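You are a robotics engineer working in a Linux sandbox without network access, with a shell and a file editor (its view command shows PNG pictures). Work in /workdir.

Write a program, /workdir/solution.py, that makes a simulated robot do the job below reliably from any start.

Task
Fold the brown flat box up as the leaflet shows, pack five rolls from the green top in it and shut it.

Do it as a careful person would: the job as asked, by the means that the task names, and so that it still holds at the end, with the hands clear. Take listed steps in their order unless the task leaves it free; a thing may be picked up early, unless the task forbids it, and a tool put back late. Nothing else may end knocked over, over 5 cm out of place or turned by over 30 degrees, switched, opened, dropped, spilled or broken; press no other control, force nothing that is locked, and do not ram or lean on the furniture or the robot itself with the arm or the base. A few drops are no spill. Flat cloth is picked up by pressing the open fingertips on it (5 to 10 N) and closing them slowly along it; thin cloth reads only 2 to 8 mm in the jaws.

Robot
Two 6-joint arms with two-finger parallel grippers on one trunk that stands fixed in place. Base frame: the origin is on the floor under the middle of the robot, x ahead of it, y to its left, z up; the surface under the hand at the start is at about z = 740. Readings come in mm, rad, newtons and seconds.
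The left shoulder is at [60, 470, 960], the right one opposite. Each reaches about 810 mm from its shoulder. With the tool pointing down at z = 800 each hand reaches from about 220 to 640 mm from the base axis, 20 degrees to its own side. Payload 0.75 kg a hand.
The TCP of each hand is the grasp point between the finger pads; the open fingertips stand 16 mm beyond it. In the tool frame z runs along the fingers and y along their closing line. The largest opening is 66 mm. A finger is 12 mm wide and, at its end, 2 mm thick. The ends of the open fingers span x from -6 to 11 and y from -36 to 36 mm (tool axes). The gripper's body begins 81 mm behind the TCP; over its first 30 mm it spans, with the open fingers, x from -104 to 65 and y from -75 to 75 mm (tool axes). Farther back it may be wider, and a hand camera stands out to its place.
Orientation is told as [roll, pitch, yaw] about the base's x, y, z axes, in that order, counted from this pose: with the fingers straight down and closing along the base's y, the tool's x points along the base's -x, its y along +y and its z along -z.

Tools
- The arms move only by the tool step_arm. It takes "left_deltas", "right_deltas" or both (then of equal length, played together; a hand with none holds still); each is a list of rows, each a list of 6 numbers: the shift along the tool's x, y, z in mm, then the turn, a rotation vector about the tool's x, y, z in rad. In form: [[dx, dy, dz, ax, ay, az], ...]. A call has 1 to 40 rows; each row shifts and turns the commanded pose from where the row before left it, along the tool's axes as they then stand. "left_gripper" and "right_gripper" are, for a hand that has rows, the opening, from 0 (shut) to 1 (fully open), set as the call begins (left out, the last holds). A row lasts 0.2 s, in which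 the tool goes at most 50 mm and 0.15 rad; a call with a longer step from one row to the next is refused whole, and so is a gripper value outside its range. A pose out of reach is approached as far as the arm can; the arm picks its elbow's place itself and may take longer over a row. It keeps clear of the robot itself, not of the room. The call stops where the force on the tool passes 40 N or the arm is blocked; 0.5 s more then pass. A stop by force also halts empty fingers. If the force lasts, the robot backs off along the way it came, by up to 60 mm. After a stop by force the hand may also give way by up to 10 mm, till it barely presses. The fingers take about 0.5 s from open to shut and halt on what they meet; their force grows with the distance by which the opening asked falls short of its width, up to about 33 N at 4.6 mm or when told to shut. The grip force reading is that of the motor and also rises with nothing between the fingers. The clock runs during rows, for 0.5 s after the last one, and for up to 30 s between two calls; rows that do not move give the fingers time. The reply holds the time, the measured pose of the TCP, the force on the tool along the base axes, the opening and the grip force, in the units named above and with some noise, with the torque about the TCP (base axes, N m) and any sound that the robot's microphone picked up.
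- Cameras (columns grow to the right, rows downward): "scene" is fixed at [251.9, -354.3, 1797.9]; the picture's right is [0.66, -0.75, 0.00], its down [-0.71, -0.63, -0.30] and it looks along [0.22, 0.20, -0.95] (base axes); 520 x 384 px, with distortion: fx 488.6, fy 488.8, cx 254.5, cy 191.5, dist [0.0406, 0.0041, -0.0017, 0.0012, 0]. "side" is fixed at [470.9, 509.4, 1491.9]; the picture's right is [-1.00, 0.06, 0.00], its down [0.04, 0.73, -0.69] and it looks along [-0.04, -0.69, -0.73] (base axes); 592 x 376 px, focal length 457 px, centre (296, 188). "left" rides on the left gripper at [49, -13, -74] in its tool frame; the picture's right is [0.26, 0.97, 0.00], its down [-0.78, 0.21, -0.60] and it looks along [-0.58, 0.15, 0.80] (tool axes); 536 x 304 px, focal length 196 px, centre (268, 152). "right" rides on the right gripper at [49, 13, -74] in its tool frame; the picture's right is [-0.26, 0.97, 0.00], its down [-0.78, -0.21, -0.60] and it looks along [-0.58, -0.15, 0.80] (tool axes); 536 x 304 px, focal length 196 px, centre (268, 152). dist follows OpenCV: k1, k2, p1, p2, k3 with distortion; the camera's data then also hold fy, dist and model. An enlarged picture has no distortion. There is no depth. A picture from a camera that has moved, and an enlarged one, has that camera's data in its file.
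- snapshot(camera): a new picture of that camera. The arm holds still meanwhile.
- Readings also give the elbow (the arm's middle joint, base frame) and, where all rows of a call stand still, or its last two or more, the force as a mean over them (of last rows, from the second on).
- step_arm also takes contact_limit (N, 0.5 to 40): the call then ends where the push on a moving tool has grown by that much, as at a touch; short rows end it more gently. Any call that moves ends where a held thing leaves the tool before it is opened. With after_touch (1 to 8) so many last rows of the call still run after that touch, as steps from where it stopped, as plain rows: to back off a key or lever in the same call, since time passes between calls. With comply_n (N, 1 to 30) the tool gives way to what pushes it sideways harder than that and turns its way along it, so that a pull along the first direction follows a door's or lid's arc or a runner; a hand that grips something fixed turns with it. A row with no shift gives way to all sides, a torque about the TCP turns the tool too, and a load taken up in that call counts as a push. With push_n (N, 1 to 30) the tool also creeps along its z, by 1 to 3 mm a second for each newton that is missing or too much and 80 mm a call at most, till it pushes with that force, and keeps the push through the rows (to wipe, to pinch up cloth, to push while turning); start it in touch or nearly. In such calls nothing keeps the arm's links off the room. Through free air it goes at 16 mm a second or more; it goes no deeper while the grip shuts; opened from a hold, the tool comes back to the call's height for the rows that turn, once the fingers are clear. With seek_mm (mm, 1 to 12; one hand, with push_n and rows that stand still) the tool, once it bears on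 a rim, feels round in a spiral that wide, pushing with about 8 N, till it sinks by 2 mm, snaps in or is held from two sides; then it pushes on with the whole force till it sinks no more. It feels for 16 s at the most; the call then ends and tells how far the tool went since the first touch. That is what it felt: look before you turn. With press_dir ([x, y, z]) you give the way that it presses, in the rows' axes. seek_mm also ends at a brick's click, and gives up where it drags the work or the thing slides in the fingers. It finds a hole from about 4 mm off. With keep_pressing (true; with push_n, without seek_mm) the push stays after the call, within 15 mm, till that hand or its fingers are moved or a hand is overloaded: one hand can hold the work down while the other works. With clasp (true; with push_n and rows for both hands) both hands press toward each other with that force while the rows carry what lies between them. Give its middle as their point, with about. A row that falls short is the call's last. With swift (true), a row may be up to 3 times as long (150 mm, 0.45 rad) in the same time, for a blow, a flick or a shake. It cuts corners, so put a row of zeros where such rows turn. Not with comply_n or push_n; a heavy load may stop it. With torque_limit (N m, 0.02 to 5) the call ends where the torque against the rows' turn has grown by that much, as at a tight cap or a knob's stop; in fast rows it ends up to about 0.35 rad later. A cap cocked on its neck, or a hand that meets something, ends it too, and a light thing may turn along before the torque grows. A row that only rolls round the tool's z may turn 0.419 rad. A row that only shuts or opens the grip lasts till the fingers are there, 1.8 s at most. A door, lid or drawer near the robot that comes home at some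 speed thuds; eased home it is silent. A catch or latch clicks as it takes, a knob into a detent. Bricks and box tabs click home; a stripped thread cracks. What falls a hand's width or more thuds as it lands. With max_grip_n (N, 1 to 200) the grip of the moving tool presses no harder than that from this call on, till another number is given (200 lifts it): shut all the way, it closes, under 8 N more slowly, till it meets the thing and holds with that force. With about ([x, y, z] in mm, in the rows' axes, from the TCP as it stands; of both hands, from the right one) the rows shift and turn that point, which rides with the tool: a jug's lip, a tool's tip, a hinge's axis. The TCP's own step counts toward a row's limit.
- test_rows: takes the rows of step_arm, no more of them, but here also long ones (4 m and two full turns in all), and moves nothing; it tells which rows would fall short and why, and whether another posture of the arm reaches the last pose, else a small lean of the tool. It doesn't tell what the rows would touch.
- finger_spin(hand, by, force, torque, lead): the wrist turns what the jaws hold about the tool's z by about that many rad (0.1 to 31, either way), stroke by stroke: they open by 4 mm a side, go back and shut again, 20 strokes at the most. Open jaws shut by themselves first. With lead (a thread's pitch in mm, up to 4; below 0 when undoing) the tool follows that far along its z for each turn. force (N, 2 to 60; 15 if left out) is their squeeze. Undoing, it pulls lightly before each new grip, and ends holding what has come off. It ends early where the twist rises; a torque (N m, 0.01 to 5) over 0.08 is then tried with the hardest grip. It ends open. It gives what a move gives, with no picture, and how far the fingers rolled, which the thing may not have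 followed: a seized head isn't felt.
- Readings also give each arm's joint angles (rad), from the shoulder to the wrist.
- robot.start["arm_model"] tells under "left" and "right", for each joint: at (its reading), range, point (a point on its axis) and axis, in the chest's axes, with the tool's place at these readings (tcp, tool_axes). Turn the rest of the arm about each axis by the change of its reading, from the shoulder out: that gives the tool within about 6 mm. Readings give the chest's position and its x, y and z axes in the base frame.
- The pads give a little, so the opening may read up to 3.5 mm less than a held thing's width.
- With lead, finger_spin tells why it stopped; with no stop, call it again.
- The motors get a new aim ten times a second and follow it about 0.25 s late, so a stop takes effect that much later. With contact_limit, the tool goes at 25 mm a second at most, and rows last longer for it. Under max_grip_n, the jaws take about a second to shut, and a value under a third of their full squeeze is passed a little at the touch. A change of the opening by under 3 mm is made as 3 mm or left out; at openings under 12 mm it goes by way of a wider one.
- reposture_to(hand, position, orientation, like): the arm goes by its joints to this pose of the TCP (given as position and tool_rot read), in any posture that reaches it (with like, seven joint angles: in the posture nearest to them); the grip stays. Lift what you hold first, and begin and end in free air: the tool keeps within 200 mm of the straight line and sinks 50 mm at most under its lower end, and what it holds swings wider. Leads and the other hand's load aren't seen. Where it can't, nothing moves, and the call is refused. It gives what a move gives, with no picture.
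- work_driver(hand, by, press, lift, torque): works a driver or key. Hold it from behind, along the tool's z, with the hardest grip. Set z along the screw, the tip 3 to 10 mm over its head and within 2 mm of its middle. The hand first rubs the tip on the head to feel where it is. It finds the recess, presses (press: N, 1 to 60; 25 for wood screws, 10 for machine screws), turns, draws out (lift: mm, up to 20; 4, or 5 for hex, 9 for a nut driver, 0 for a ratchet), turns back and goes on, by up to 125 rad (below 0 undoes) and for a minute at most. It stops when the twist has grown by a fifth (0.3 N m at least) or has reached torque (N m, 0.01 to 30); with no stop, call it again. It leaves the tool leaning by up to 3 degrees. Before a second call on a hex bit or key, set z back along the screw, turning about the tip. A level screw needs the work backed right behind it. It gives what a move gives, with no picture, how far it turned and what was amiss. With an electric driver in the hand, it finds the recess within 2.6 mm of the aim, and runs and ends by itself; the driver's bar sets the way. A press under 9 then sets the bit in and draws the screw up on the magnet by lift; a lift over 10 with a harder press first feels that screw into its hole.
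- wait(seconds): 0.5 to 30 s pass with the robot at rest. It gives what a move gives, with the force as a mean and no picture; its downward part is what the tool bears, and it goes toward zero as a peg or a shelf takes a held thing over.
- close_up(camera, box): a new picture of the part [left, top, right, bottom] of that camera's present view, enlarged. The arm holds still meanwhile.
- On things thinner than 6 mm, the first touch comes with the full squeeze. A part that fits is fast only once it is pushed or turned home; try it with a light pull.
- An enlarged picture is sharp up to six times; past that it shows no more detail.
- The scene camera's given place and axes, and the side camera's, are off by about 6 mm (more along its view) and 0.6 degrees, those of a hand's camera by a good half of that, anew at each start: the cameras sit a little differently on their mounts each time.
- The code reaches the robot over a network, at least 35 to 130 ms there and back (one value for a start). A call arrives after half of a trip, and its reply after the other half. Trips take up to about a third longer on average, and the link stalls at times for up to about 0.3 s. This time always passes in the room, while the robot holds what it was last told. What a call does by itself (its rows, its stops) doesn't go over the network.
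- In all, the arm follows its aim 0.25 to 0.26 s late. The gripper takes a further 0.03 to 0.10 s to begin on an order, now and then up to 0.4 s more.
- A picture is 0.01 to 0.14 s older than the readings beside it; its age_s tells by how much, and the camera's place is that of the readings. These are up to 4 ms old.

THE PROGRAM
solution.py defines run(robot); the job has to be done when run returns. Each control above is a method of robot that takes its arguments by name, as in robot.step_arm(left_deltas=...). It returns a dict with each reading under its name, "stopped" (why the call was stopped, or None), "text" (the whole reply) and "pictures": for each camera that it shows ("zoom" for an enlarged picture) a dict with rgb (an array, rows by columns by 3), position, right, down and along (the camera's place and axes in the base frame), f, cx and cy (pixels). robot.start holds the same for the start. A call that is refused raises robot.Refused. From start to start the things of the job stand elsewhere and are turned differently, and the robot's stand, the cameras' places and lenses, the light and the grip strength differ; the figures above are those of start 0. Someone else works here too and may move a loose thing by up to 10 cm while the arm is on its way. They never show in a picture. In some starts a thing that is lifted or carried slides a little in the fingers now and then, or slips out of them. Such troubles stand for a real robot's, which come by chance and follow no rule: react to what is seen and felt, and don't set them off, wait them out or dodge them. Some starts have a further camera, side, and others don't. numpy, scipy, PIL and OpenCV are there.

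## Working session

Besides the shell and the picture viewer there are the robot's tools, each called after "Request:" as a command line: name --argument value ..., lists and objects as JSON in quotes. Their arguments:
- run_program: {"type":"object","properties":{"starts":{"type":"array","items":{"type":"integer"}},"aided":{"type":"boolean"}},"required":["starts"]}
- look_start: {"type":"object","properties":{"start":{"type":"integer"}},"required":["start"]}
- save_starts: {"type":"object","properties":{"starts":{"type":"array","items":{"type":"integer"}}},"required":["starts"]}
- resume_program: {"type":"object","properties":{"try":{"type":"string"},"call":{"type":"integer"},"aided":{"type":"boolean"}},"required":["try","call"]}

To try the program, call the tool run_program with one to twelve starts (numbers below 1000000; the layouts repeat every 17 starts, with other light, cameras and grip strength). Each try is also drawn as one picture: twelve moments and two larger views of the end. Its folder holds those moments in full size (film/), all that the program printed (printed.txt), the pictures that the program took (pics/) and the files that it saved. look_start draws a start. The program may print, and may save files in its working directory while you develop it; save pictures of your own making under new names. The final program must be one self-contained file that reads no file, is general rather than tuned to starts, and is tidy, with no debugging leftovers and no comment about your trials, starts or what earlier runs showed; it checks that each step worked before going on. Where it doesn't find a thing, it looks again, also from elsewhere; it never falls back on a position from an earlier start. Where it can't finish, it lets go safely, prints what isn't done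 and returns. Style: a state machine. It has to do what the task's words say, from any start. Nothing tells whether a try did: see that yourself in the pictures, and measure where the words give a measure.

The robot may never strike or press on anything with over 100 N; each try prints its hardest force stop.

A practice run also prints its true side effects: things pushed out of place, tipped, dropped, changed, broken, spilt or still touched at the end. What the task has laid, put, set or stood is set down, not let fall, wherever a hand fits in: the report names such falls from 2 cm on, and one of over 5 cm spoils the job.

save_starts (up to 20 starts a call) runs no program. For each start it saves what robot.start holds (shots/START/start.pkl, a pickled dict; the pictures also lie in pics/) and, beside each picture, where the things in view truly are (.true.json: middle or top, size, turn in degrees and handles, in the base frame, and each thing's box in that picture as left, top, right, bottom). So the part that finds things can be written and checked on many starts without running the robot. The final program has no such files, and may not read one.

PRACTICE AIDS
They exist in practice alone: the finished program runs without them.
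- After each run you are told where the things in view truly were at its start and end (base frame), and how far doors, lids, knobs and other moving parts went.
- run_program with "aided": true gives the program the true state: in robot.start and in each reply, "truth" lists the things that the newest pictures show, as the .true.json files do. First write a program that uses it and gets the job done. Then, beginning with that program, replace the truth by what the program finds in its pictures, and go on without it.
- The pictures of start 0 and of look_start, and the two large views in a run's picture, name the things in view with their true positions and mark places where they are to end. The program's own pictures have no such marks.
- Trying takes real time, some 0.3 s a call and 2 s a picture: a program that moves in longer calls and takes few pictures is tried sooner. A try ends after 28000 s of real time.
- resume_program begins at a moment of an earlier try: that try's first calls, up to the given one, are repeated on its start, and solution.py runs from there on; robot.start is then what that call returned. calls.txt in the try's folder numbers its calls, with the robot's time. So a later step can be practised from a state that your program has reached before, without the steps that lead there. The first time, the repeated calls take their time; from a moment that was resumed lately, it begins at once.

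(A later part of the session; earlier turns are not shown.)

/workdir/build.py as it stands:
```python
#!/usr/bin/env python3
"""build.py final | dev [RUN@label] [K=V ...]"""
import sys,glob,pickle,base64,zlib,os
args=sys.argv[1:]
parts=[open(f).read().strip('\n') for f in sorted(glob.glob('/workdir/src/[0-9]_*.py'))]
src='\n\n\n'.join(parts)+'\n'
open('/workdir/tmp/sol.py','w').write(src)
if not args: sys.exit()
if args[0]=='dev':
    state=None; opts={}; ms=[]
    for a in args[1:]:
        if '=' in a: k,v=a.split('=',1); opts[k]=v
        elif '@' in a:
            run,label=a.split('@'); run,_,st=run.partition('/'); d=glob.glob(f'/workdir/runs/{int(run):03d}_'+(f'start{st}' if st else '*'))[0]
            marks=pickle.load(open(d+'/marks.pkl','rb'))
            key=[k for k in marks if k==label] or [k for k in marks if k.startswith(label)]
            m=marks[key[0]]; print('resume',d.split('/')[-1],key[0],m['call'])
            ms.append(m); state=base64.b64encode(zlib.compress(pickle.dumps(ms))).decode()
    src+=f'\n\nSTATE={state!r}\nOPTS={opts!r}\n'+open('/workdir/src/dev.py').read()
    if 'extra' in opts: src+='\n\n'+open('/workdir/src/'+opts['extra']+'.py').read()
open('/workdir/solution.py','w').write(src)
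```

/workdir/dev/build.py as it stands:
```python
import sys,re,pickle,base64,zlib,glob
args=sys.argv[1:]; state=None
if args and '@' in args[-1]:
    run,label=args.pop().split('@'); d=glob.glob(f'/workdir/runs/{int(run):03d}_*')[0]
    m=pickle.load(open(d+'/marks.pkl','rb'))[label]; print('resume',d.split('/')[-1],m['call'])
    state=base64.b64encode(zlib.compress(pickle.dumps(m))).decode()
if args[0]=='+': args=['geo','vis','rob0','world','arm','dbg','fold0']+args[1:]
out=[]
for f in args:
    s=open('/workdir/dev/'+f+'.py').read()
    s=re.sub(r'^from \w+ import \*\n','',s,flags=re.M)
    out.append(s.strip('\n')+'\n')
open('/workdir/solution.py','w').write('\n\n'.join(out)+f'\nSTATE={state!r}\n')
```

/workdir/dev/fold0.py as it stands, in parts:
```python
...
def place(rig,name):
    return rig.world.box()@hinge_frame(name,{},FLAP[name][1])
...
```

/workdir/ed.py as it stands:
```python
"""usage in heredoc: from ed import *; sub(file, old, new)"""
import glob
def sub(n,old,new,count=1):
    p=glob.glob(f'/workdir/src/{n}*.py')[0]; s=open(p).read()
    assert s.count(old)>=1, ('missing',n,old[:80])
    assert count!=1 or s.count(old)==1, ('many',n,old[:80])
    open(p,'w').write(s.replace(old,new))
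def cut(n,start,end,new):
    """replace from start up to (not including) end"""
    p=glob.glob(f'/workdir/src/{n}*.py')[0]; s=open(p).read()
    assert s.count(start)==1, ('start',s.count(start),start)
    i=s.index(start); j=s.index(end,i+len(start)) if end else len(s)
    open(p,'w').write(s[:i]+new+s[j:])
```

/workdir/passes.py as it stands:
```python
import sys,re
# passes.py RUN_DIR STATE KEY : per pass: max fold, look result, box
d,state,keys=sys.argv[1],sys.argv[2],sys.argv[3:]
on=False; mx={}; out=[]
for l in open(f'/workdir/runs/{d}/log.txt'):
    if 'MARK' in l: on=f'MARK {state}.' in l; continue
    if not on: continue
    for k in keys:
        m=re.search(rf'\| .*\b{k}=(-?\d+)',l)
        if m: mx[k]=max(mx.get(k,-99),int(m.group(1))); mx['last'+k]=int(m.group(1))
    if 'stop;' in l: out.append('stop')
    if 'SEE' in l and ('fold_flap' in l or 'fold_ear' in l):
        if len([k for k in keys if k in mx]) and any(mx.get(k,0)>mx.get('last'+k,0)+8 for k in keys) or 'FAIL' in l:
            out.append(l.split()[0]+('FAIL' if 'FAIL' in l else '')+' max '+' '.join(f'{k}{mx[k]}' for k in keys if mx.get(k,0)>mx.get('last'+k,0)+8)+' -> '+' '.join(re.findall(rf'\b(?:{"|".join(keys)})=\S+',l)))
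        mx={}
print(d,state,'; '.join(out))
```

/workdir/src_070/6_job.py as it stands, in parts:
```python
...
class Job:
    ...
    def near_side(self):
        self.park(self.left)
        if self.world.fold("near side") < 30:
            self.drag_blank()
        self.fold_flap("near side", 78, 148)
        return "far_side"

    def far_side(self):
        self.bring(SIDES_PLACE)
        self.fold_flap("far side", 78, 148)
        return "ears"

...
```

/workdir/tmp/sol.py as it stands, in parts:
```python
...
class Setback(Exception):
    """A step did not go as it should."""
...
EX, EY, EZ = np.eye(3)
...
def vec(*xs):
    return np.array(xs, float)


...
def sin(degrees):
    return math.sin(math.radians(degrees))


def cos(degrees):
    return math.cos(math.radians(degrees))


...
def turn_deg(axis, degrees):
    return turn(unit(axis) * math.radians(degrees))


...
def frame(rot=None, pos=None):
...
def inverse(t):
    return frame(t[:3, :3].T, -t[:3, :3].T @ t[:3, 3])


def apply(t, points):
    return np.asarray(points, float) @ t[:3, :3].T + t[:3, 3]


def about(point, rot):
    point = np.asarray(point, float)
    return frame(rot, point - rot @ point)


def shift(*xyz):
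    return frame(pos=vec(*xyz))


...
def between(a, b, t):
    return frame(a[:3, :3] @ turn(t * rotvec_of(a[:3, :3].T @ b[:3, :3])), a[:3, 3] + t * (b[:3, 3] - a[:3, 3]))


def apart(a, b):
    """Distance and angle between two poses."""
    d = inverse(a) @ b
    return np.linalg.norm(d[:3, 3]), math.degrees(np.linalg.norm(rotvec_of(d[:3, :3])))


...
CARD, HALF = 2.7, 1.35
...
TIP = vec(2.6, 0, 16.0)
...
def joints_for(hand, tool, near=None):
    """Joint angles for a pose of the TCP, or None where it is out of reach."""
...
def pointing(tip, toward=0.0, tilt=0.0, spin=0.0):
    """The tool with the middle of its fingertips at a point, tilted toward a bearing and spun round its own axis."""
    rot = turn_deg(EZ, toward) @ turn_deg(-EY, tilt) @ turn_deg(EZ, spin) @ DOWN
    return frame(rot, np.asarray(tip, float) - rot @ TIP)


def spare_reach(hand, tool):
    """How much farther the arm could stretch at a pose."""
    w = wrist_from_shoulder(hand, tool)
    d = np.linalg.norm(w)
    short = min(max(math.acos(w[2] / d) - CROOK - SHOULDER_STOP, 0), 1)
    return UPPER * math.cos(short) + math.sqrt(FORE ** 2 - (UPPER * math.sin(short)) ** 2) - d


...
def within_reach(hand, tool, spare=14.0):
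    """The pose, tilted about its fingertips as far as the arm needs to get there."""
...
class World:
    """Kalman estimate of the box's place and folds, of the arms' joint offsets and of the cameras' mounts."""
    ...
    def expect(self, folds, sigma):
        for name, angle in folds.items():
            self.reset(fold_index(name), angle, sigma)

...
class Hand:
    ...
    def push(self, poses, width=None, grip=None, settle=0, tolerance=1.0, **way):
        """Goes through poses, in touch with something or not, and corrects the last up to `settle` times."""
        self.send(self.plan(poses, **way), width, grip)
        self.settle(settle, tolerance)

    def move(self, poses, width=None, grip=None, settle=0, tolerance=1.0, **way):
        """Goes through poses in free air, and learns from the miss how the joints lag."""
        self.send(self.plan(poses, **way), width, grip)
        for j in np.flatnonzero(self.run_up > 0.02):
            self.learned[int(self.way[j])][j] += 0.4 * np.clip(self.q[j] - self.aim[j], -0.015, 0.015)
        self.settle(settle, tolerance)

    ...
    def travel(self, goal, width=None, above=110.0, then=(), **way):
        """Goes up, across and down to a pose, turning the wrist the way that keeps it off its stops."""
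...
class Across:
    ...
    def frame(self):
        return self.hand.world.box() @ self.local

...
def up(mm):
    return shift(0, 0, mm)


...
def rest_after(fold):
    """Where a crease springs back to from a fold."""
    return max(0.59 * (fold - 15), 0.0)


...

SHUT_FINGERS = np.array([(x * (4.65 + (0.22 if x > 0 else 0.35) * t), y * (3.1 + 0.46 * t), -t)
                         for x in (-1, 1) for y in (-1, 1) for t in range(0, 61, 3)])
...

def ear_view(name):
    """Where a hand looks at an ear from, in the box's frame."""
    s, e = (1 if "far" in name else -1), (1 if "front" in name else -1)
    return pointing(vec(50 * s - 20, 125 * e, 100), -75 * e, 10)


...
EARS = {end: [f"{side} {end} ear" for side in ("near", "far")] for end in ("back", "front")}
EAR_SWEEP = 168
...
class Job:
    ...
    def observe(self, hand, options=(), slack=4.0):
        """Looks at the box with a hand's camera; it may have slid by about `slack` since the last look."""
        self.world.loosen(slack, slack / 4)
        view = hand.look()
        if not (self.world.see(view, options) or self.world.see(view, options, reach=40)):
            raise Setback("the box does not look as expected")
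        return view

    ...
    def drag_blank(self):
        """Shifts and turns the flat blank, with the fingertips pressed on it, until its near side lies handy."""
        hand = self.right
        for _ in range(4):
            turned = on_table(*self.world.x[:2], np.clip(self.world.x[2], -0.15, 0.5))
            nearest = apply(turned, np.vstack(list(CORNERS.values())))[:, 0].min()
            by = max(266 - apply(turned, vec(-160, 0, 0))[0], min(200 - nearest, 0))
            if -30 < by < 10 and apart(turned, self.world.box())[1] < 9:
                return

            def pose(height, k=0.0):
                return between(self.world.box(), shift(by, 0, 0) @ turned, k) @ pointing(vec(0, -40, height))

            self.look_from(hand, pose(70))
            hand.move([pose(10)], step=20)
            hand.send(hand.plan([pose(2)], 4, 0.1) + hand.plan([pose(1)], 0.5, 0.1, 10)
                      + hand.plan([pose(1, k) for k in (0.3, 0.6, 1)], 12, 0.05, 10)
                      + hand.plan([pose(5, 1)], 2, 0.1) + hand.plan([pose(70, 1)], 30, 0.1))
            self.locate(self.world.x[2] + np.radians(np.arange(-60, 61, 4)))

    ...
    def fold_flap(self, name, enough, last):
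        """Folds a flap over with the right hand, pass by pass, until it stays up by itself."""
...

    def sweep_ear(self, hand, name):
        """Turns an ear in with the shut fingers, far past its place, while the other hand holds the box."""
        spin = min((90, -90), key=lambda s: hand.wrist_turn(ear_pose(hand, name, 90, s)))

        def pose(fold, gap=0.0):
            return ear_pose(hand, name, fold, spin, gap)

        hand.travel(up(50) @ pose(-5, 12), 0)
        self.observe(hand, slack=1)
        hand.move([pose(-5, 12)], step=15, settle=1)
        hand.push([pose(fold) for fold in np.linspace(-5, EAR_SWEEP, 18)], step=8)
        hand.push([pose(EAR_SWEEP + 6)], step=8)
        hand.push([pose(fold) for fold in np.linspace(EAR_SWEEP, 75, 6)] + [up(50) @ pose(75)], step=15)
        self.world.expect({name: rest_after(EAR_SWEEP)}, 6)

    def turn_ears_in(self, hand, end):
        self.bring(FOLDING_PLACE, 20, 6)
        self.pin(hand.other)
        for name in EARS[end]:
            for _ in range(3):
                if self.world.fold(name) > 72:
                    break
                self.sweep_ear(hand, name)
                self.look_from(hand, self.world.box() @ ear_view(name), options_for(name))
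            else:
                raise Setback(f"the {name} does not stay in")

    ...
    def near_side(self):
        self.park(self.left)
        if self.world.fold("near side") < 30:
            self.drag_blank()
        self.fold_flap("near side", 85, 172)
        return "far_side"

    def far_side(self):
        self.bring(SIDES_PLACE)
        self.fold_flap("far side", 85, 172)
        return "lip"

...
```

Request:
run_program --starts '[1,3,5,7,11]' --aided true

```text
start 1: the program ran to its end; ended at 481 s after 326 calls; force stops 0; side effects: none; picture: runs/072_start1/film.png
truly, at the start (base frame, mm): brown flat box middle [531.0, -317.0, 741.0], turned 179.0 degrees; roll middle [351.0, 13.0, 750.0], turned -102.0 degrees; brown flat box inside top [531.0, -319.0, 743.0], turned 179.0 degrees; roll middle [556.0, 134.0, 750.0], turned 54.0 degrees; roll middle [578.0, -17.0, 750.0], turned 122.0 degrees; roll middle [490.0, -44.0, 750.0], turned -22.0 degrees; roll middle [433.0, 121.0, 750.0], turned -58.0 degrees; brown flat box right side middle [398.0, -314.0, 741.0], turned to 0.0 degrees (shut 90.0, open 0.0); brown flat box right front ear middle [401.0, -207.0, 741.0], turned to -0.0 degrees (shut 90.0, open 0.0); brown flat box front wall middle [534.0, -209.0, 741.0], turned to -0.0 degrees (shut 90.0, open 0.0); brown flat box right back ear middle [396.0, -422.0, 741.0], turned to 0.0 degrees (shut 90.0, open 0.0); brown flat box back wall middle [529.0, -425.0, 741.0], turned to -0.0 degrees (shut 90.0, open 0.0); brown flat box wall top middle [534.0, -179.0, 741.0], turned to -0.0 degrees (shut 90.0, open 0.0); brown flat box inner wall middle [535.0, -150.0, 741.0], turned to -0.0 degrees (shut 90.0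, open 0.0); brown flat box left side middle [665.0, -320.0, 741.0], turned to 0.0 degrees (shut 90.0, open 0.0); brown flat box left front ear middle [667.0, -212.0, 741.0], turned to -0.0 degrees (shut 90.0, open 0.0)
truly, at the end (base frame, mm): brown flat box middle [384.0, -242.0, 742.0], turned 179.0 degrees; roll middle [331.0, 212.0, 750.0], turned 44.0 degrees; brown flat box inside top [384.0, -243.0, 743.0], turned 179.0 degrees; roll middle [397.0, 214.0, 750.0], turned -52.0 degrees; roll middle [462.0, 213.0, 750.0], turned -77.0 degrees; roll middle [526.0, 213.0, 750.0], turned 164.0 degrees; roll middle [590.0, 215.0, 750.0], turned 1.0 degrees; brown flat box right side middle [275.0, -239.0, 768.0], turned to 84.7 degrees (shut 90.0, open 0.0); brown flat box right front ear middle [262.0, -136.0, 767.0], turned to -31.0 degrees (shut 90.0, open 0.0); brown flat box front wall middle [386.0, -133.0, 742.0], turned to 0.1 degrees (shut 90.0, open 0.0); brown flat box back wall middle [381.0, -350.0, 742.0], turned to -0.0 degrees (shut 90.0, open 0.0); brown flat box wall top middle [387.0, -103.0, 742.0], turned to -0.0 degrees (shut 90.0, open 0.0); brown flat box inner wall middle [387.0, -74.0, 742.0], turned to -0.0 degrees (shut 90.0, open 0.0); brown flat box left side middle [493.0, -244.0, 768.0], turned to 84.9 degrees (shut 90.0, open 0.0); brown flat box right lid wing middle [257.0, -454.0, 742.0], turned to 0.2 degrees (shut 90.0, open 0.0); brown flat box left front ear middle [504.0, -138.0, 767.0], turned to -18.8 degrees (shut 90.0, open 0.0)
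truly, parts that move: brown flat box right side turns from 90 (shut) to 0 (open) degrees: 0 at the start, 0 to 157 on the way, 84.7 at the end; brown flat box right front ear turns from 90 (shut) to 0 (open) degrees: -0 at the start, -62.7 to 0.4 on the way, -31 at the end; brown flat box front wall turns from 90 (shut) to 0 (open) degrees: -0 at the start, -0 to 0.4 on the way, 0.1 at the end; brown flat box right back ear turns from 90 (shut) to 0 (open) degrees: 0 at the start, -62.6 to 0.4 on the way, -31 at the end; brown flat box back wall turns from 90 (shut) to 0 (open) degrees: -0 at the start, -0.4 to 1.7 on the way, -0 at the end; brown flat box wall top turns from 90 (shut) to 0 (open) degrees: -0 at the start, -0.1 to -0 on the way, -0 at the end; brown flat box inner wall turns from 90 (shut) to 0 (open) degrees: -0 at the start, -0 to -0 on the way, -0 at the end; brown flat box left side turns from 90 (shut) to 0 (open) degrees: 0 at the start, 0 to 150.9 on the way, 84.9 at the end

start 3: the program ran to its end; ended at 740 s after 468 calls; force stops 3, the hardest at 40 N; side effects: band box right back ear is still touched; picture: runs/072_start3/film.png
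truly, at the start (base frame, mm): brown flat box middle [439.0, -175.0, 741.0], turned -178.0 degrees; roll middle [385.0, 89.0, 750.0], turned -90.0 degrees; brown flat box inside top [439.0, -176.0, 743.0], turned -178.0 degrees; roll middle [476.0, 84.0, 750.0], turned 18.0 degrees; roll middle [625.0, 83.0, 750.0], turned 81.0 degrees; roll middle [556.0, 180.0, 750.0], turned 83.0 degrees; roll middle [418.0, 168.0, 750.0], turned -23.0 degrees; brown flat box right front ear middle [303.0, -71.0, 741.0], turned to -0.0 degrees (shut 90.0, open 0.0); brown flat box right side middle [306.0, -179.0, 741.0], turned to 0.0 degrees (shut 90.0, open 0.0); brown flat box front wall middle [436.0, -66.0, 741.0], turned to -0.0 degrees (shut 90.0, open 0.0); brown flat box wall top middle [435.0, -37.0, 741.0], turned to -0.0 degrees (shut 90.0, open 0.0); brown flat box inner wall middle [434.0, -7.0, 741.0], turned to -0.0 degrees (shut 90.0, open 0.0); brown flat box right back ear middle [309.0, -286.0, 741.0], turned to 0.0 degrees (shut 90.0, open 0.0); brown flat box back wall middle [442.0, -283.0, 741.0], turned to -0.0 degrees (shut 90.0, open 0.0); brown flat box left front ear middle [568.0, -63.0, 741.0], turned to -0.0 degrees (shut 90.0, open 0.0); brown flat box left side middle [572.0, -171.0, 741.0], turned to 0.0 degrees (shut 90.0, open 0.0)
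truly, at the end (base frame, mm): brown flat box middle [438.0, -58.0, 742.0], turned -168.0 degrees; roll middle [333.0, 210.0, 750.0], turned -84.0 degrees; brown flat box inside top [438.0, -60.0, 743.0], turned -168.0 degrees; roll middle [466.0, 211.0, 750.0], turned 48.0 degrees; roll middle [390.0, 229.0, 750.0], turned 89.0 degrees; roll middle [522.0, 235.0, 750.0], turned 36.0 degrees; roll middle [556.0, 180.0, 750.0], turned 83.0 degrees; brown flat box right back ear middle [367.0, -183.0, 767.0], turned to 14.9 degrees (shut 90.0, open 0.0); brown flat box front wall middle [414.0, 47.0, 742.0], turned to 0.8 degrees (shut 90.0, open 0.0); brown flat box wall top middle [408.0, 76.0, 743.0], turned to 17.3 degrees (shut 90.0, open 0.0); brown flat box right side middle [337.0, -80.0, 768.0], turned to 97.9 degrees (shut 90.0, open 0.0); brown flat box inner wall middle [402.0, 103.0, 754.0], turned to 4.5 degrees (shut 90.0, open 0.0); brown flat box right front ear middle [313.0, 25.0, 768.0], turned to -1.2 degrees (shut 90.0, open 0.0); brown flat box back wall middle [461.0, -164.0, 742.0], turned to -0.9 degrees (shut 90.0, open 0.0); brown flat box right lid wing middle [364.0, -294.0, 742.0], turned to 0.4 degrees (shut 90.0, open 0.0); brown flat box left front ear middle [528.0, 71.0, 767.0], turned to -11.4 degrees (shut 90.0, open 0.0)
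truly, parts that move: brown flat box right front ear turns from 90 (shut) to 0 (open) degrees: -0 at the start, -9.8 to 0.3 on the way, -1.2 at the end; brown flat box right side turns from 90 (shut) to 0 (open) degrees: 0 at the start, 0 to 140.8 on the way, 97.9 at the end; brown flat box front wall turns from 90 (shut) to 0 (open) degrees: -0 at the start, -0.8 to 1.7 on the way, 0.8 at the end; brown flat box wall top turns from 90 (shut) to 0 (open) degrees: -0 at the start, -0.2 to 40.2 on the way, 17.3 at the end; brown flat box inner wall turns from 90 (shut) to 0 (open) degrees: -0 at the start, -1.6 to 18.3 on the way, 4.5 at the end; brown flat box right back ear turns from 90 (shut) to 0 (open) degrees: 0 at the start, -10 to 25.3 on the way, 14.9 at the end; brown flat box back wall turns from 90 (shut) to 0 (open) degrees: -0 at the start, -6.8 to 2.1 on the way, -0.9 at the end; brown flat box left front ear turns from 90 (shut) to 0 (open) degrees: -0 at the start, -31.3 to 0.4 on the way, -11.4 at the end

start 5: the program ran to its end; ended at 527 s after 332 calls; force stops 0; side effects: none; picture: runs/072_start5/film.png
truly, at the start (base frame, mm): brown flat box middle [481.0, -305.0, 741.0], turned -163.0 degrees; roll middle [437.0, -16.0, 750.0], turned 14.0 degrees; brown flat box inside top [481.0, -306.0, 743.0], turned -163.0 degrees; roll middle [361.0, -34.0, 750.0], turned -86.0 degrees; roll middle [390.0, 119.0, 750.0], turned -11.0 degrees; roll middle [506.0, 76.0, 750.0], turned 55.0 degrees; roll middle [592.0, -81.0, 750.0], turned 110.0 degrees; brown flat box right side middle [353.0, -344.0, 741.0], turned to 0.0 degrees (shut 90.0, open 0.0); brown flat box right front ear middle [322.0, -241.0, 741.0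], turned to -0.0 degrees (shut 90.0, open 0.0); brown flat box front wall middle [449.0, -201.0, 741.0], turned to -0.0 degrees (shut 90.0, open 0.0); brown flat box wall top middle [440.0, -172.0, 741.0], turned to -0.0 degrees (shut 90.0, open 0.0); brown flat box inner wall middle [431.0, -144.0, 741.0], turned to -0.0 degrees (shut 90.0, open 0.0); brown flat box right back ear middle [385.0, -446.0, 741.0], turned to 0.0 degrees (shut 90.0, open 0.0); brown flat box back wall middle [512.0, -408.0, 741.0], turned to -0.0 degrees (shut 90.0, open 0.0); brown flat box left side middle [608.0, -265.0, 741.0], turned to 0.0 degrees (shut 90.0, open 0.0); brown flat box left front ear middle [576.0, -163.0, 741.0], turned to -0.0 degrees (shut 90.0, open 0.0)
truly, at the end (base frame, mm): brown flat box middle [424.0, -249.0, 741.0], turned -179.0 degrees; roll middle [282.0, 210.0, 750.0], turned -14.0 degrees; brown flat box inside top [424.0, -251.0, 743.0], turned -179.0 degrees; roll middle [350.0, 211.0, 750.0], turned 54.0 degrees; roll middle [418.0, 210.0, 750.0], turned 29.0 degrees; roll middle [482.0, 212.0, 750.0], turned 21.0 degrees; roll middle [549.0, 210.0, 750.0], turned 157.0 degrees; brown flat box left back ear middle [548.0, -351.0, 768.0], turned to -32.5 degrees (shut 90.0, open 0.0); brown flat box left side middle [532.0, -248.0, 768.0], turned to 88.4 degrees (shut 90.0, open 0.0); brown flat box back wall middle [425.0, -358.0, 742.0], turned to 0.0 degrees (shut 90.0, open 0.0); brown flat box left lid wing middle [549.0, -463.0, 742.0], turned to 0.1 degrees (shut 90.0, open 0.0); brown flat box lid middle [427.0, -461.0, 741.0], turned to -0.0 degrees (shut 90.0, open 0.0); brown flat box right back ear middle [300.0, -353.0, 767.0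], turned to -36.1 degrees (shut 90.0, open 0.0); brown flat box lid flap middle [428.0, -559.0, 742.0], turned to 0.0 degrees (shut 90.0, open 0.0); brown flat box left front ear middle [546.0, -145.0, 768.0], turned to -32.5 degrees (shut 90.0, open 0.0); brown flat box right side middle [316.0, -251.0, 768.0], turned to 86.1 degrees (shut 90.0, open 0.0)
truly, parts that move: brown flat box right side turns from 90 (shut) to 0 (open) degrees: 0 at the start, 0 to 161.4 on the way, 86.1 at the end; brown flat box right front ear turns from 90 (shut) to 0 (open) degrees: -0 at the start, -75.1 to -0 on the way, -36 at the end; brown flat box front wall turns from 90 (shut) to 0 (open) degrees: -0 at the start, -0 to 0.6 on the way, 0.1 at the end; brown flat box wall top turns from 90 (shut) to 0 (open) degrees: -0 at the start, -0.1 to -0 on the way, -0.1 at the end; brown flat box inner wall turns from 90 (shut) to 0 (open) degrees: -0 at the start, -0 to -0 on the way, -0 at the end; brown flat box right back ear turns from 90 (shut) to 0 (open) degrees: 0 at the start, -75.2 to 0.1 on the way, -36.1 at the end; brown flat box back wall turns from 90 (shut) to 0 (open) degrees: -0 at the start, -0.6 to 1.8 on the way, 0 at the end; brown flat box left side turns from 90 (shut) to 0 (open) degrees: 0 at the start, 0 to 158.8 on the way, 88.4 at the end

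start 7: the program ran to its end; ended at 581 s after 363 calls; force stops 0; side effects: none; picture: runs/072_start7/film.png
truly, at the start (base frame, mm): brown flat box middle [447.0, -117.0, 741.0], turned 138.0 degrees; roll middle [539.0, 266.0, 750.0], turned 88.0 degrees; brown flat box inside top [446.0, -119.0, 743.0], turned 138.0 degrees; roll middle [321.0, 251.0, 750.0], turned -20.0 degrees; roll middle [431.0, 160.0, 750.0], turned -4.0 degrees; roll middle [559.0, 164.0, 750.0], turned 111.0 degrees; roll middle [328.0, 173.0, 750.0], turned -90.0 degrees; brown flat box right back ear middle [276.0, -108.0, 741.0], turned to 0.0 degrees (shut 90.0, open 0.0); brown flat box right side middle [349.0, -28.0, 741.0], turned to 0.0 degrees (shut 90.0, open 0.0); brown flat box back wall middle [375.0, -198.0, 741.0], turned to -0.0 degrees (shut 90.0, open 0.0); brown flat box right lid wing middle [212.0, -194.0, 741.0], turned to 0.0 degrees (shut 90.0, open 0.0); brown flat box right front ear middle [421.0, 52.0, 741.0], turned to -0.0 degrees (shut 90.0, open 0.0); brown flat box lid middle [305.0, -274.0, 741.0], turned to -0.0 degrees (shut 90.0, open 0.0); brown flat box front wall middle [520.0, -37.0, 741.0], turned to -0.0 degrees (shut 90.0, open 0.0); brown flat box wall top middle [540.0, -15.0, 741.0], turned to -0.0 degrees (shut 90.0, open 0.0); brown flat box left back ear middle [474.0, -286.0, 741.0], turned to 0.0 degrees (shut 90.0, open 0.0)
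truly, at the end (base frame, mm): brown flat box middle [427.0, -244.0, 742.0], turned -179.0 degrees; roll middle [371.0, 213.0, 750.0], turned 177.0 degrees; brown flat box inside top [427.0, -245.0, 743.0], turned -179.0 degrees; roll middle [435.0, 216.0, 750.0], turned 1.0 degrees; roll middle [328.0, 173.0, 750.0], turned -90.0 degrees; roll middle [321.0, 251.0, 750.0], turned -20.0 degrees; roll middle [539.0, 266.0, 750.0], turned 88.0 degrees; brown flat box left back ear middle [545.0, -349.0, 767.0], turned to -17.7 degrees (shut 90.0, open 0.0); brown flat box left side middle [536.0, -243.0, 768.0], turned to 85.1 degrees (shut 90.0, open 0.0); brown flat box back wall middle [428.0, -352.0, 742.0], turned to -0.0 degrees (shut 90.0, open 0.0); brown flat box left lid wing middle [551.0, -457.0, 742.0], turned to 0.2 degrees (shut 90.0, open 0.0); brown flat box lid middle [429.0, -455.0, 741.0], turned to 0.0 degrees (shut 90.0, open 0.0); brown flat box right back ear middle [315.0, -352.0, 767.0], turned to -6.9 degrees (shut 90.0, open 0.0); brown flat box lid flap middle [430.0, -553.0, 742.0], turned to 0.0 degrees (shut 90.0, open 0.0); brown flat box left front ear middle [544.0, -136.0, 767.0], turned to -17.6 degrees (shut 90.0, open 0.0); brown flat box right side middle [317.0, -245.0, 768.0], turned to 83.1 degrees (shut 90.0, open 0.0)
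truly, parts that move: brown flat box right back ear turns from 90 (shut) to 0 (open) degrees: 0 at the start, -22.3 to 0.1 on the way, -6.9 at the end; brown flat box right side turns from 90 (shut) to 0 (open) degrees: 0 at the start, 0 to 145.8 on the way, 83.1 at the end; brown flat box back wall turns from 90 (shut) to 0 (open) degrees: -0 at the start, -0 to 1 on the way, -0 at the end; brown flat box right lid wing turns from 90 (shut) to 0 (open) degrees: 0 at the start, 0 to 0.2 on the way, 0.2 at the end; brown flat box right front ear turns from 90 (shut) to 0 (open) degrees: -0 at the start, -22.1 to 0.2 on the way, -6.8 at the end; brown flat box lid turns from 90 (shut) to 0 (open) degrees: -0 at the start, -0.7 to 0.9 on the way, 0 at the end; brown flat box front wall turns from 90 (shut) to 0 (open) degrees: -0 at the start, -0 to 0.5 on the way, 0.2 at the end; brown flat box wall top turns from 90 (shut) to 0 (open) degrees: -0 at the start, -0.1 to -0 on the way, -0.1 at the end

start 11: the program ran to its end; ended at 665 s after 439 calls; force stops 2, the hardest at 43 N; side effects: band box is still touched; band box right back ear is still touched; picture: runs/072_start11/film.png
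truly, at the start (base frame, mm): brown flat box middle [411.0, -333.0, 741.0], turned -154.0 degrees; roll middle [450.0, 52.0, 750.0], turned 51.0 degrees; brown flat box inside top [411.0, -335.0, 743.0], turned -154.0 degrees; roll middle [335.0, 18.0, 750.0], turned -39.0 degrees; roll middle [332.0, -74.0, 750.0], turned -115.0 degrees; roll middle [564.0, -101.0, 750.0], turned 132.0 degrees; roll middle [453.0, -73.0, 750.0], turned 11.0 degrees; hinge pin middle [389.0, 472.0, 759.0], turned -90.0 degrees; hinge pin middle [427.0, 472.0, 759.0], turned -90.0 degrees; hinge pin middle [465.0, 472.0, 759.0], turned -90.0 degrees; pin rest middle [445.0, 475.0, 750.0], turned -90.0 degrees; hinge pin middle [503.0, 472.0, 759.0], turned -90.0 degrees; brown flat box back wall middle [457.0, -431.0, 741.0], turned to -0.0 degrees (shut 90.0, open 0.0); brown flat box right back ear middle [337.0, -487.0, 741.0], turned to 0.0 degrees (shut 90.0, open 0.0); brown flat box right side middle [291.0, -390.0, 741.0], turned to 0.0 degrees (shut 90.0, open 0.0); brown flat box lid middle [502.0, -524.0, 741.0], turned to 0.0 degrees (shut 90.0, open 0.0)
truly, at the end (base frame, mm): brown flat box middle [434.0, -53.0, 744.0], turned -163.0 degrees; roll middle [282.0, 188.0, 750.0], turned 49.0 degrees; brown flat box inside top [435.0, -54.0, 745.0], turned -163.0 degrees; roll middle [346.0, 180.0, 750.0], turned -24.0 degrees; roll middle [409.0, 181.0, 750.0], turned -90.0 degrees; roll middle [483.0, 185.0, 750.0], turned 33.0 degrees; roll middle [545.0, 183.0, 750.0], turned 177.0 degrees; brown flat box right back ear middle [382.0, -178.0, 768.0], turned to 24.2 degrees (shut 90.0, open 0.0); brown flat box front wall middle [402.0, 50.0, 741.0], turned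 to 1.7 degrees (shut 90.0, open 0.0); brown flat box wall top middle [393.0, 79.0, 742.0], turned to 8.4 degrees (shut 90.0, open 0.0); brown flat box inner wall middle [385.0, 105.0, 753.0], turned to 16.5 degrees (shut 90.0, open 0.0); brown flat box right side middle [340.0, -81.0, 769.0], turned to 107.7 degrees (shut 90.0, open 0.0); brown flat box back wall middle [467.0, -156.0, 744.0], turned to -6.8 degrees (shut 90.0, open 0.0); brown flat box right front ear middle [300.0, 17.0, 769.0], turned to -18.7 degrees (shut 90.0, open 0.0); brown flat box left front ear middle [512.0, 84.0, 767.0], turned to -10.8 degrees (shut 90.0, open 0.0); brown flat box right lid wing middle [381.0, -294.0, 742.0], turned to 0.3 degrees (shut 90.0, open 0.0)
truly, parts that move: brown flat box back wall turns from 90 (shut) to 0 (open) degrees: -0 at the start, -6.8 to 1.9 on the way, -6.8 at the end; brown flat box right back ear turns from 90 (shut) to 0 (open) degrees: 0 at the start, -44.7 to 24.3 on the way, 24.2 at the end; brown flat box right side turns from 90 (shut) to 0 (open) degrees: 0 at the start, -0.8 to 152.8 on the way, 107.7 at the end; brown flat box lid turns from 90 (shut) to 0 (open) degrees: 0 at the start, -0.3 to 0.3 on the way, 0 at the end; brown flat box right lid wing turns from 90 (shut) to 0 (open) degrees: 0 at the start, 0 to 0.3 on the way, 0.3 at the end; brown flat box left back ear turns from 90 (shut) to 0 (open) degrees: 0 at the start, -30.9 to 1.3 on the way, -10.8 at the end; brown flat box right front ear turns from 90 (shut) to 0 (open) degrees: -0 at the start, -44.6 to -0 on the way, -18.7 at the end; brown flat box front wall turns from 90 (shut) to 0 (open) degrees: -0 at the start, -0.2 to 1.7 on the way, 1.7 at the end
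```

```bash
cd /workdir; for s in 3 11; do awk '/MARK back_ears/{f=1} f' runs/072_start$s/log.txt | sed -E 's/ (FFE|NFE|rim|inner|FS|FBE)=[0-9-]+//g' | cut -c1-190 | sed -n 12,32p; echo; done; grep -h SETBACK runs/072_start*/log.txt | cut -c1-150; for s in 1 3 5 7 11; do python3 passes.py 072_start$s near_side NS; python3 passes.py 072_start$s far_side FS; done; grep -h "drag_blank\|locate" runs/072_start7/log.txt | head -8 | cut -c1-150
```

```text
!!! SETBACK back_ears the box does not look as expected observe:1242 <- bring:1359 <- turn_ears_in:1413 <- back_ears:1639
378 561s let_go:1806 R2 tip -106,1,108 miss -0,1,2 w52 g0 F-1,-2,-8 | NS=81 box 403 -79 0 
379 563s let_go:1807 R6 tip -106,1,184 miss 2,-1,1 w52 g0 F-1,-1,-7 | NS=81 box 403 -79 0 
380 568s park:1210 R20 tip -100,-517,242 miss -3,-2,-2 w66 g0 F-8,5,-5 | box 403 -79 0 
381 SEE scene locate:1235 FAIL clash 0.43 0.2s box 396 -76 0.0 err [-7.  3.  0.]/4
382 SEE scene recover:1816 FAIL clash 0.48 0.3s box 396 -76 0.0 err [-7.  3.  0.]/4
382 SEE scene recover:1816 FAIL clash 0.48 0.3s box 396 -76 0.0 err [-7.  3.  0.]/4
=== MARK back_ears.382 real 499
383 573s pin:1302 R18 tip 1,-202,112 miss 1,-2,2 w66 g0 F-10,-4,3 | NS=81 box 403 -79 0 
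384 578s pin:1303 L19 tip -2,75,75 miss -2,7,-12 w50 g0 F-2,3,3 | NS=81 box 403 -79 0 
385 SEE left pin:1304 ok clash 0.05 0.1s box 395 -81 -0.0 err [-8.2 -2.1 -0. ]/17/4 NS=89/81
386 579s pin:1305 L3 tip 0,73,8 miss 0,5,-4 w50 g0 F-9,11,5 | NS=81 box 403 -79 0 
387 580s pin:1305 L1 tip 3,66,14 miss 3,-2,1 w50 g0 F0,1,-6 | NS=81 box 403 -79 0 
388 582s pin:1307 L6 tip 1,69,3 miss 1,1,-1 w50 g0 F7,-13,24 | NS=81 box 402 -77 0 
389 586s sweep_ear:1404 R19 tip -142,-120,80 miss 1,-0,-0 w0 g26 F3,0,5 | NS=81 box 402 -76 0 
390 SEE right sweep_ear:1405 ok clash 0.01 0.1s box 397 -81 -0.7 err [-4.8 -4.7 -0.7]/17/4 NS=89/81
391 588s sweep_ear:1406 R4 tip -142,-120,29 miss 1,-0,-1 w0 g26 F2,1,5 | NS=81 box 402 -76 0 
392 589s sweep_ear:1406 R1 tip -144,-119,29 miss -2,1,-1 w0 g26 F6,7,-7 | NS=81 box 402 -76 0 
393 596s sweep_ear:1407 R34 tip -89,-35,30 miss -1,1,-0 w0 g26 F9,7,-4 | front=1 NBE=-1 NS=118 box 412 -68 5 
394 597s sweep_ear:1408 R1 tip -93,-34,30 miss -1,0,-0 w0 g26 F10,8,-5 | front=1 NBE=-1 NS=115 box 412 -68 5 
395 600s sweep_ear:1409 R11 tip -67,-94,81 miss -2,5,1 w0 g26 F-2,0,-9 | front=1 NBE=1 NS=81 box 412 -68 5 

421 SEE left pin:1304 ok clash 0.05 0.1s box 394 -86 -0.7 err [-2.5 -4.1 -0.7]/8/16/-19
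422 629s pin:1305 L4 tip 5,67,17 miss 5,-1,5 w50 g0 F-1,2,4 | NS=84 box 397 -82 0 
423 630s pin:1305 L1 tip 6,65,18 miss 6,-3,6 w50 g0 F12,-10,-6 | NS=84 box 397 -82 0 
424 632s pin:1307 L6 tip 3,69,4 miss 3,1,1 w50 g0 F0,-8,25 | NS=84 box 397 -81 0 
425 637s sweep_ear:1404 R20 tip -142,-121,80 miss 0,-1,-0 w0 g26 F1,0,6 | NBE=-19 NS=84 box 396 -81 0 
426 SEE right sweep_ear:1405 ok clash 0.15 0.1s box 395 -88 -0.8 err [-0.5 -6.6 -0.8]/8/16/-19 NBE=-4/-19
427 638s sweep_ear:1406 R4 tip -141,-120,31 miss 1,1,1 w0 g26 F2,1,5 | NBE=-19 NS=84 box 396 -80 0 
428 639s sweep_ear:1406 R1 tip -142,-120,29 miss 1,0,-1 w0 g26 F0,2,4 | NBE=-19 NS=84 box 396 -80 0 
429 646s sweep_ear:1407 R34 tip -88,-35,32 miss 0,1,2 w0 g26 F8,7,-7 | front=1 NBE=2 NS=102 box 418 -64 10 
430 647s sweep_ear:1408 R1 tip -92,-34,32 miss 1,1,2 w0 g27 F9,6,-5 | front=1 NBE=2 NS=98 box 418 -64 10 
431 650s sweep_ear:1409 R11 tip -62,-96,82 miss 3,3,2 w0 g26 F-2,1,-8 | front=1 NBE=3 NS=85 box 418 -65 10 
432 653s turn_ears_in:1420 R14 tip -71,-125,99 miss -1,0,-1 w66 g0 F9,7,-5 | front=1 NBE=3 NS=85 box 418 -65 10 
433 SEE right turn_ears_in:1420 FAIL clash 0.88 0.3s box 395 -88 -0.8 err [-22.5 -22.6 -10.8]/8/16/-19 NBE=90/3
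433 SEE right turn_ears_in:1420 ok clash 0.02 0.4s box 417 -69 8.7 err [-1.1 -4.2 -1.3]/8/16/-19 NBE=6/3
434 658s sweep_ear:1404 R14 tip -142,-119,82 miss 0,1,2 w0 g23 F2,0,6 | front=1 NBE=3 NS=85 box 418 -65 10 
435 SEE right sweep_ear:1405 ok clash 0.14 0.1s box 417 -71 8.7 err [-0.5 -5.7 -1.3]/8/16/-19 NBE=6/3
436 659s sweep_ear:1406 R4 tip -144,-121,30 miss -1,-0,-0 w0 g24 F2,0,3 | front=1 NBE=3 NS=85 box 418 -65 10 
437 660s sweep_ear:1406 R1 tip -143,-120,29 miss -0,0,-1 w0 g24 F2,1,5 | front=1 NBE=3 NS=85 box 418 -65 10 
   stop; forces before ([3.6, 0.6, 31.8], [2.3, 1.1, 4.8]) after [-0.1, 1.1, 2.3] [6.5, 3.1, 0.3]
438 665s sweep_ear:1407 R34 tip -71,-98,24 miss 17,-62,-6 w0 g0 F7,2,0 | back=-7 front=2 NBE=24 NS=108 box 434 -53 17 UP 744 2 [stopped: stopped in row 22 (right hand): the force on the tool
!!! SETBACK back_ears stopped in row 22 (right hand): the force on the tool passed its limit at 40 N (the readings are from after the stop); the commanded pose is now the measured one send:8

!!! SETBACK far_side the box does not look as expected observe:1242 <- look_from:1250 <- fold_flap:1384 <- far_side:1630
!!! SETBACK far_side the box does not look as expected observe:1242 <- bring:1350 <- far_side:1629
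!!! SETBACK far_side the box does not look as expected observe:1242 <- bring:1350 <- far_side:1629
!!! SETBACK far_side the box does not look as expected observe:1242 <- bring:1350 <- far_side:1629
!!! SETBACK near_side stopped in row 1 (right hand): the force on the tool passed its limit at 43 N (the readings are from after the stop); the comman
!!! SETBACK lip the box does not look as expected observe:1242 <- look_from:1250 <- fold_flap:1384 <- lip:1635
!!! SETBACK lip the box does not look as expected observe:1242 <- look_from:1250 <- fold_flap:1384 <- lip:1635
!!! SETBACK back_ears stopped in row 22 (right hand): the force on the tool passed its limit at 40 N (the readings are from after the stop); the comma
!!! SETBACK back_ears the box does not look as expected observe:1242 <- bring:1359 <- turn_ears_in:1413 <- back_ears:1639
!!! SETBACK back_ears stopped in row 27 (right hand): the force on the tool passed its limit at 40 N (the readings are from after the stop); the comma
!!! SETBACK back_ears stopped in row 27 (right hand): the force on the tool passed its limit at 40 N (the readings are from after the stop); the comma
!!! SETBACK back_ears stopped in row 28 (right hand): the force on the tool passed its limit at 40 N (the readings are from after the stop); the comma
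!!! SETBACK far_side the box does not look as expected observe:1242 <- look_from:1250 <- fold_flap:1384 <- far_side:1630
!!! SETBACK far_side the box does not look as expected observe:1242 <- look_from:1250 <- fold_flap:1384 <- far_side:1630
!!! SETBACK far_side the box does not look as expected observe:1242 <- look_from:1250 <- fold_flap:1384 <- far_side:1630
!!! SETBACK far_side the box does not look as expected observe:1242 <- look_from:1250 <- fold_flap:1384 <- far_side:1630
!!! SETBACK near_side the near side does not stay up fold_flap:1395 <- near_side:1625
!!! SETBACK far_side the box does not look as expected observe:1242 <- look_from:1250 <- fold_flap:1384 <- far_side:1630
!!! SETBACK far_side the box does not look as expected observe:1242 <- look_from:1250 <- fold_flap:1384 <- far_side:1630
!!! SETBACK far_side the box does not look as expected observe:1242 <- look_from:1250 <- fold_flap:1384 <- far_side:1630
072_start1 near_side stop; 129 max NS57 -> NS=24/25; stop; 149 max NS76 -> NS=43/43; 171 max NS140 -> NS=76/76; 192 max NS157 -> NS=88/86
072_start1 far_side 220 max FS21 -> FS=11/12; stop; 239 max FS65 -> FS=34/31; 262 max FS110 -> FS=52/50; 283 max FS142 -> FS=78/77; 304FAIL max FS151 -> FS=91/85; 304FAIL max  -> FS=91/85
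072_start3 near_side stop; 98 max NS54 -> NS=25/24; stop; 118 max NS70 -> NS=37/36; stop; 142 max NS136 -> NS=76/75; stop; 164 max NS141 -> NS=90/81
072_start3 far_side 193 max FS20 -> FS=5/5; stop; 212 max FS41 -> FS=16/21; stop; 231 max FS69 -> FS=39/35; 253 max FS139 -> FS=77/76; 274 max FS148 -> FS=85/84
072_start5 near_side stop; 130 max NS56 -> NS=23/24; 146 max NS92 -> NS=46/46; 168 max NS144 -> NS=78/78; 189 max NS161 -> NS=87/89
072_start5 far_side 217 max FS21 -> FS=6/7; stop; stop; 237 max FS57 -> FS=24/24; 256 max FS72 -> FS=38/36; stop; 280 max FS143 -> FS=81/80; 301FAIL max FS159 -> FS=91/88; 301FAIL max  -> FS=91/88; 317FAIL max  -> FS=87/88; 317FAIL max  -> FS=87/88; 324FAIL max  -> FS=88/88; 324FAIL max  -> FS=88/88; 331FAIL max  -> FS=88/88; 331FAIL max  -> FS=88/88
072_start7 near_side stop; 182 max NS49 -> NS=19/20; stop; 201 max NS67 -> NS=31/31; 229 max NS135 -> NS=72/71; 250 max NS146 -> NS=86/83
072_start7 far_side 279 max FS35 -> FS=13/13; stop; 298 max FS64 -> FS=32/32; 321 max FS139 -> FS=78/76; 339FAIL max FS150 -> FS=91/85; 339FAIL max  -> FS=91/85; 355FAIL max  -> FS=85/85; 355FAIL max  -> FS=85/85; 362FAIL max  -> FS=86/85; 362FAIL max  -> FS=86/85
072_start11 near_side stop; stop; 160 max NS58 -> NS=25/27; 179 max NS96 -> NS=33/36; 202 max NS141 -> NS=76/77; 223 max NS153 -> NS=83/85
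072_start11 far_side 252 max FS21 -> FS=11/11; stop; 271 max FS62 -> FS=28/28; 290 max FS95 -> FS=51/49; 311 max FS142 -> FS=79/78; 332 max FS148 -> FS=85/84
3 SEE scene locate:1235 ok clash 0.12 0.1s box 439 -120 -41.6 err [-7.6 -2.6  0.4] 
52 86s drag_blank:1328 R14 tip 2,-42,72 miss 2,-2,2 w66 g0 F0,-4,3 |  box 447 -117 -42 
53 SEE right drag_blank:1328 ok clash 0.03 0.1s box 442 -123 -42.1 err [-5.4 -6.4 -0.1] 
54 88s drag_blank:1329 R4 tip -0,-38,13 miss -0,2,3 w66 g0 F1,2,5 |  box 447 -117 -42 
55 93s drag_blank:1330 R22 tip 7,-43,73 miss -2,1,3 w66 g0 F-1,-1,-6 |  box 452 -127 -42 
57 SEE scene locate:1235 ok clash 0.07 0.1s box 448 -133 -41.4 err [-4.3 -5.7  0.6] 
58 101s drag_blank:1328 R14 tip -2,-40,69 miss -2,-0,-1 w66 g0 F-1,-6,2 |  box 452 -127 -42 
59 SEE right drag_blank:1328 ok clash 0.03 0.1s box 446 -133 -41.4 err [-5.9 -6.1  0.6] 
```

```bash
cd /workdir; python3 - <<'E'
from ed import *
cut(5,'SHUT_FINGERS =','def ear_view','''FINGER = np.array([(x * (4.65 + (0.22 if x > 0 else 0.35) * t), y, -t)
                   for t in range(0, 61, 3) for x in (-1, 1) for y in (0.087 * t, 3.1 + 0.46 * t)])


def ear_pose(hand, name, fold, width=20.0, gap=0.0, height=11.0):
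    """One fingertip low on the outer face of an ear that stands at this fold, leaning away from the other hand."""
    s, e = (1 if "far" in name else -1), (1 if "front" in name else -1)

    def way(angle):
        return vec(-s * sin(angle), e * cos(angle), 0)

    point, normal = vec(s * 108, e * 78.2, height) + 48 * way(fold), way(fold - 90)
    box = hand.world.box()
    lean = turn_deg(EY, s * np.interp(fold, (20, 70, 140), (5, 0, -16)))
    pose = within_reach(hand.name, box @ about(point, lean) @ pointing(point, -90 * e, 24, 180), 19)
    if pose is None:
        raise Setback(f"the {name} is out of reach")
    finger = (FINGER * (1, -s * e, 1)) @ (inverse(box) @ pose)[:3, :3].T
    clear = (-finger[finger[:, 2] < 20] @ normal).max()
    return frame(pos=box[:3, :3] @ normal * (clear + HALF + gap)) @ pose @ shift(0, s * e * width / 2, 0)


''')
cut(6,'    def sweep_ear(self','    def turn_ears_in','''    def sweep_ear(self, hand, name):
        """Turns an ear in, far past its place. The finger pushes low, so that the side wall doesn't give instead."""
        def pose(fold):
            return ear_pose(hand, name, fold)

        astride = ear_pose(hand, name, 0, 50, 24)
        hand.travel(up(65) @ astride, 50)
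        self.observe(hand, slack=1)
        hand.move([up(12) @ ear_pose(hand, name, 0, 50, 24)], step=20, settle=1, tolerance=2)
        hand.push([ear_pose(hand, name, 0, gap=6)], 20, step=4, settle=1)
        for folds in np.split(np.linspace(0, EAR_SWEEP, 18), 6):
            hand.push([pose(fold) for fold in folds], step=6)
        hand.push([pose(EAR_SWEEP + 6)], step=8)
        hand.push([pose(fold) for fold in np.linspace(EAR_SWEEP, 75, 6)] + [up(75) @ pose(75)], step=15)
        self.world.expect({name: rest_after(EAR_SWEEP)}, 6)

''')
sub(6,'self.fold_flap("near side", 85, 172)','self.fold_flap("near side", 78, 148)')
sub(6,'self.fold_flap("far side", 85, 172)','self.fold_flap("far side", 78, 148)')
sub(6,'''            if -30 < by < 10 and apart(turned, self.world.box())[1] < 9:
                return

            def pose(height, k=0.0):
                return between(self.world.box(), shift(by, 0, 0) @ turned, k) @ pointing(vec(0, -40, height))
''','''            askew = apart(turned, self.world.box())[1] > 9
            if -30 < by < 10 and not askew:
                return

            def pose(height, k=0.0):
                held = pointing(vec(0, -230 if askew else -40, height))
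                return between(self.world.box(), shift(by, 0, 0) @ turned, k) @ held
''')
E
./build.py; python3 mock.py 1 7 | grep -v "^ "; python3 - <<'E'
import sys; sys.path.insert(0,'/workdir/tmp')
from sol import *
np.set_printoptions(linewidth=200,suppress=True,precision=1)
class H: pass
for hn,end in(('right','back'),('left','front')):
  h=H(); h.name=hn; h.world=World(); h.world.x[:3]=395,-85,0
  for n in EARS[end]:
    for f in (0,45,90,135,174):
        P=ear_pose(h,n,f); T=inverse(h.world.box())@P
        print(n,f,apply(T,TIP+10*EY),apply(T,TIP-10*EY),T[:3,2].round(2),np.degrees(joints_for(hn,P))[3:],round(spare_reach(hn,P)))
E
grep -h MARK runs/070_start{1,5,7}/log.txt | grep ears
```

```text
1 check Traceback (most recent call last):
sol.Setback: the lid does not stay shut

1 calls 599; 7 check Traceback (most recent call last):
sol.Setback: the lid does not stay shut

7 calls 580; 
set_down:1573 joint jump 0.77 in 1
near back ear 0 [ -89.6 -126.2   12.7] [-109.5 -126.2   11. ] [ 0.1  0.4 -0.9] [74.7 16.5 55.2] 318
near back ear 45 [ -57.1 -115.2   11.9] [ -77.1 -115.2   11. ] [ 0.   0.4 -0.9] [57.6 21.7 71.1] 279
near back ear 90 [-40.1 -83.8   9.4] [-60.  -83.8  11. ] [-0.1  0.4 -0.9] [45.3 31.8 87.5] 227
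near back ear 135 [-50.4 -48.6   5.9] [-69.7 -48.6  11. ] [-0.2  0.4 -0.9] [42.6 43.4 97.5] 184
near back ear 174 [-75.8 -31.3   5.5] [-95.  -31.3  11. ] [-0.2  0.4 -0.9] [44.7 42.1 99.3] 190
far back ear 0 [ 109.5 -126.2   11. ] [  89.6 -126.2   12.7] [-0.1  0.4 -0.9] [31.7 51.1 91.3] 114
far back ear 45 [  77.1 -115.2   11. ] [  57.1 -115.2   11.9] [-0.   0.4 -0.9] [34.6 43.2 89.1] 147
far back ear 90 [ 60.  -83.8  11. ] [ 40.1 -83.8   9.4] [ 0.1  0.4 -0.9] [37.4 31.4 88.3] 170
far back ear 135 [ 69.7 -48.6  11. ] [ 50.4 -48.6   5.9] [ 0.2  0.4 -0.9] [37.4 18.7 89.1] 169
far back ear 174 [ 95.  -31.3  11. ] [ 75.8 -31.3   5.5] [ 0.2  0.4 -0.9] [31.  20.8 95.5] 141
near front ear 0 [-109.5  126.2   11. ] [-89.6 126.2  12.7] [ 0.1 -0.4 -0.9] [ 28.9  18.5 120.3] 192
near front ear 45 [-77.1 115.2  11. ] [-57.1 115.2  11.9] [ 0.  -0.4 -0.9] [ 29.1  25.6 118.5] 160
near front ear 90 [-60.   83.8  11. ] [-40.1  83.8   9.4] [-0.1 -0.4 -0.9] [ 29.9  38.3 121.1] 110
near front ear 135 [-69.7  48.6  11. ] [-50.4  48.6   5.9] [-0.2 -0.4 -0.9] [ 33.5  51.9 125.5] 66
near front ear 174 [-95.   31.3  11. ] [-75.8  31.3   5.5] [-0.2 -0.4 -0.9] [ 34.2  51.4 128.2] 64
far front ear 0 [ 89.6 126.2  12.7] [109.5 126.2  11. ] [-0.1 -0.4 -0.9] [ 25.9  58.8 116. ] 32
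far front ear 45 [ 57.1 115.2  11.9] [ 77.1 115.2  11. ] [-0.  -0.4 -0.9] [ 26.  50. 116.] 57
far front ear 90 [40.1 83.8  9.4] [60.  83.8 11. ] [ 0.1 -0.4 -0.9] [ 20.8  40.6 121.3] 65
far front ear 135 [50.4 48.6  5.9] [69.7 48.6 11. ] [ 0.2 -0.4 -0.9] [  8.3  33.2 131.4] 53
far front ear 174 [76.4 31.1  5.1] [95.5 31.3 11. ] [ 0.3 -0.4 -0.9] [  7.1  35.  131.6] 31
=== MARK ears.260 real 180
=== MARK ears.267 real 187
=== MARK ears.269 real 196
=== MARK ears.319 real 238
=== MARK ears.342 real 273
=== MARK ears.392 real 316
=== MARK ears.441 real 360
=== MARK ears.473 real 388
```

```bash
cd /workdir; sed -i 's/gap=0.0, height=11.0/gap=0.0, height=12.0/' src/5_moves.py; ./build.py dev 70/1@ears.260 70/5@ears.269 70/3@ears.211 state=lip stop=lid_flaps setbacks=0
```

```text
resume 070_start1 ears.260 260
resume 070_start5 ears.269 269
resume 070_start3 ears.211 211
```

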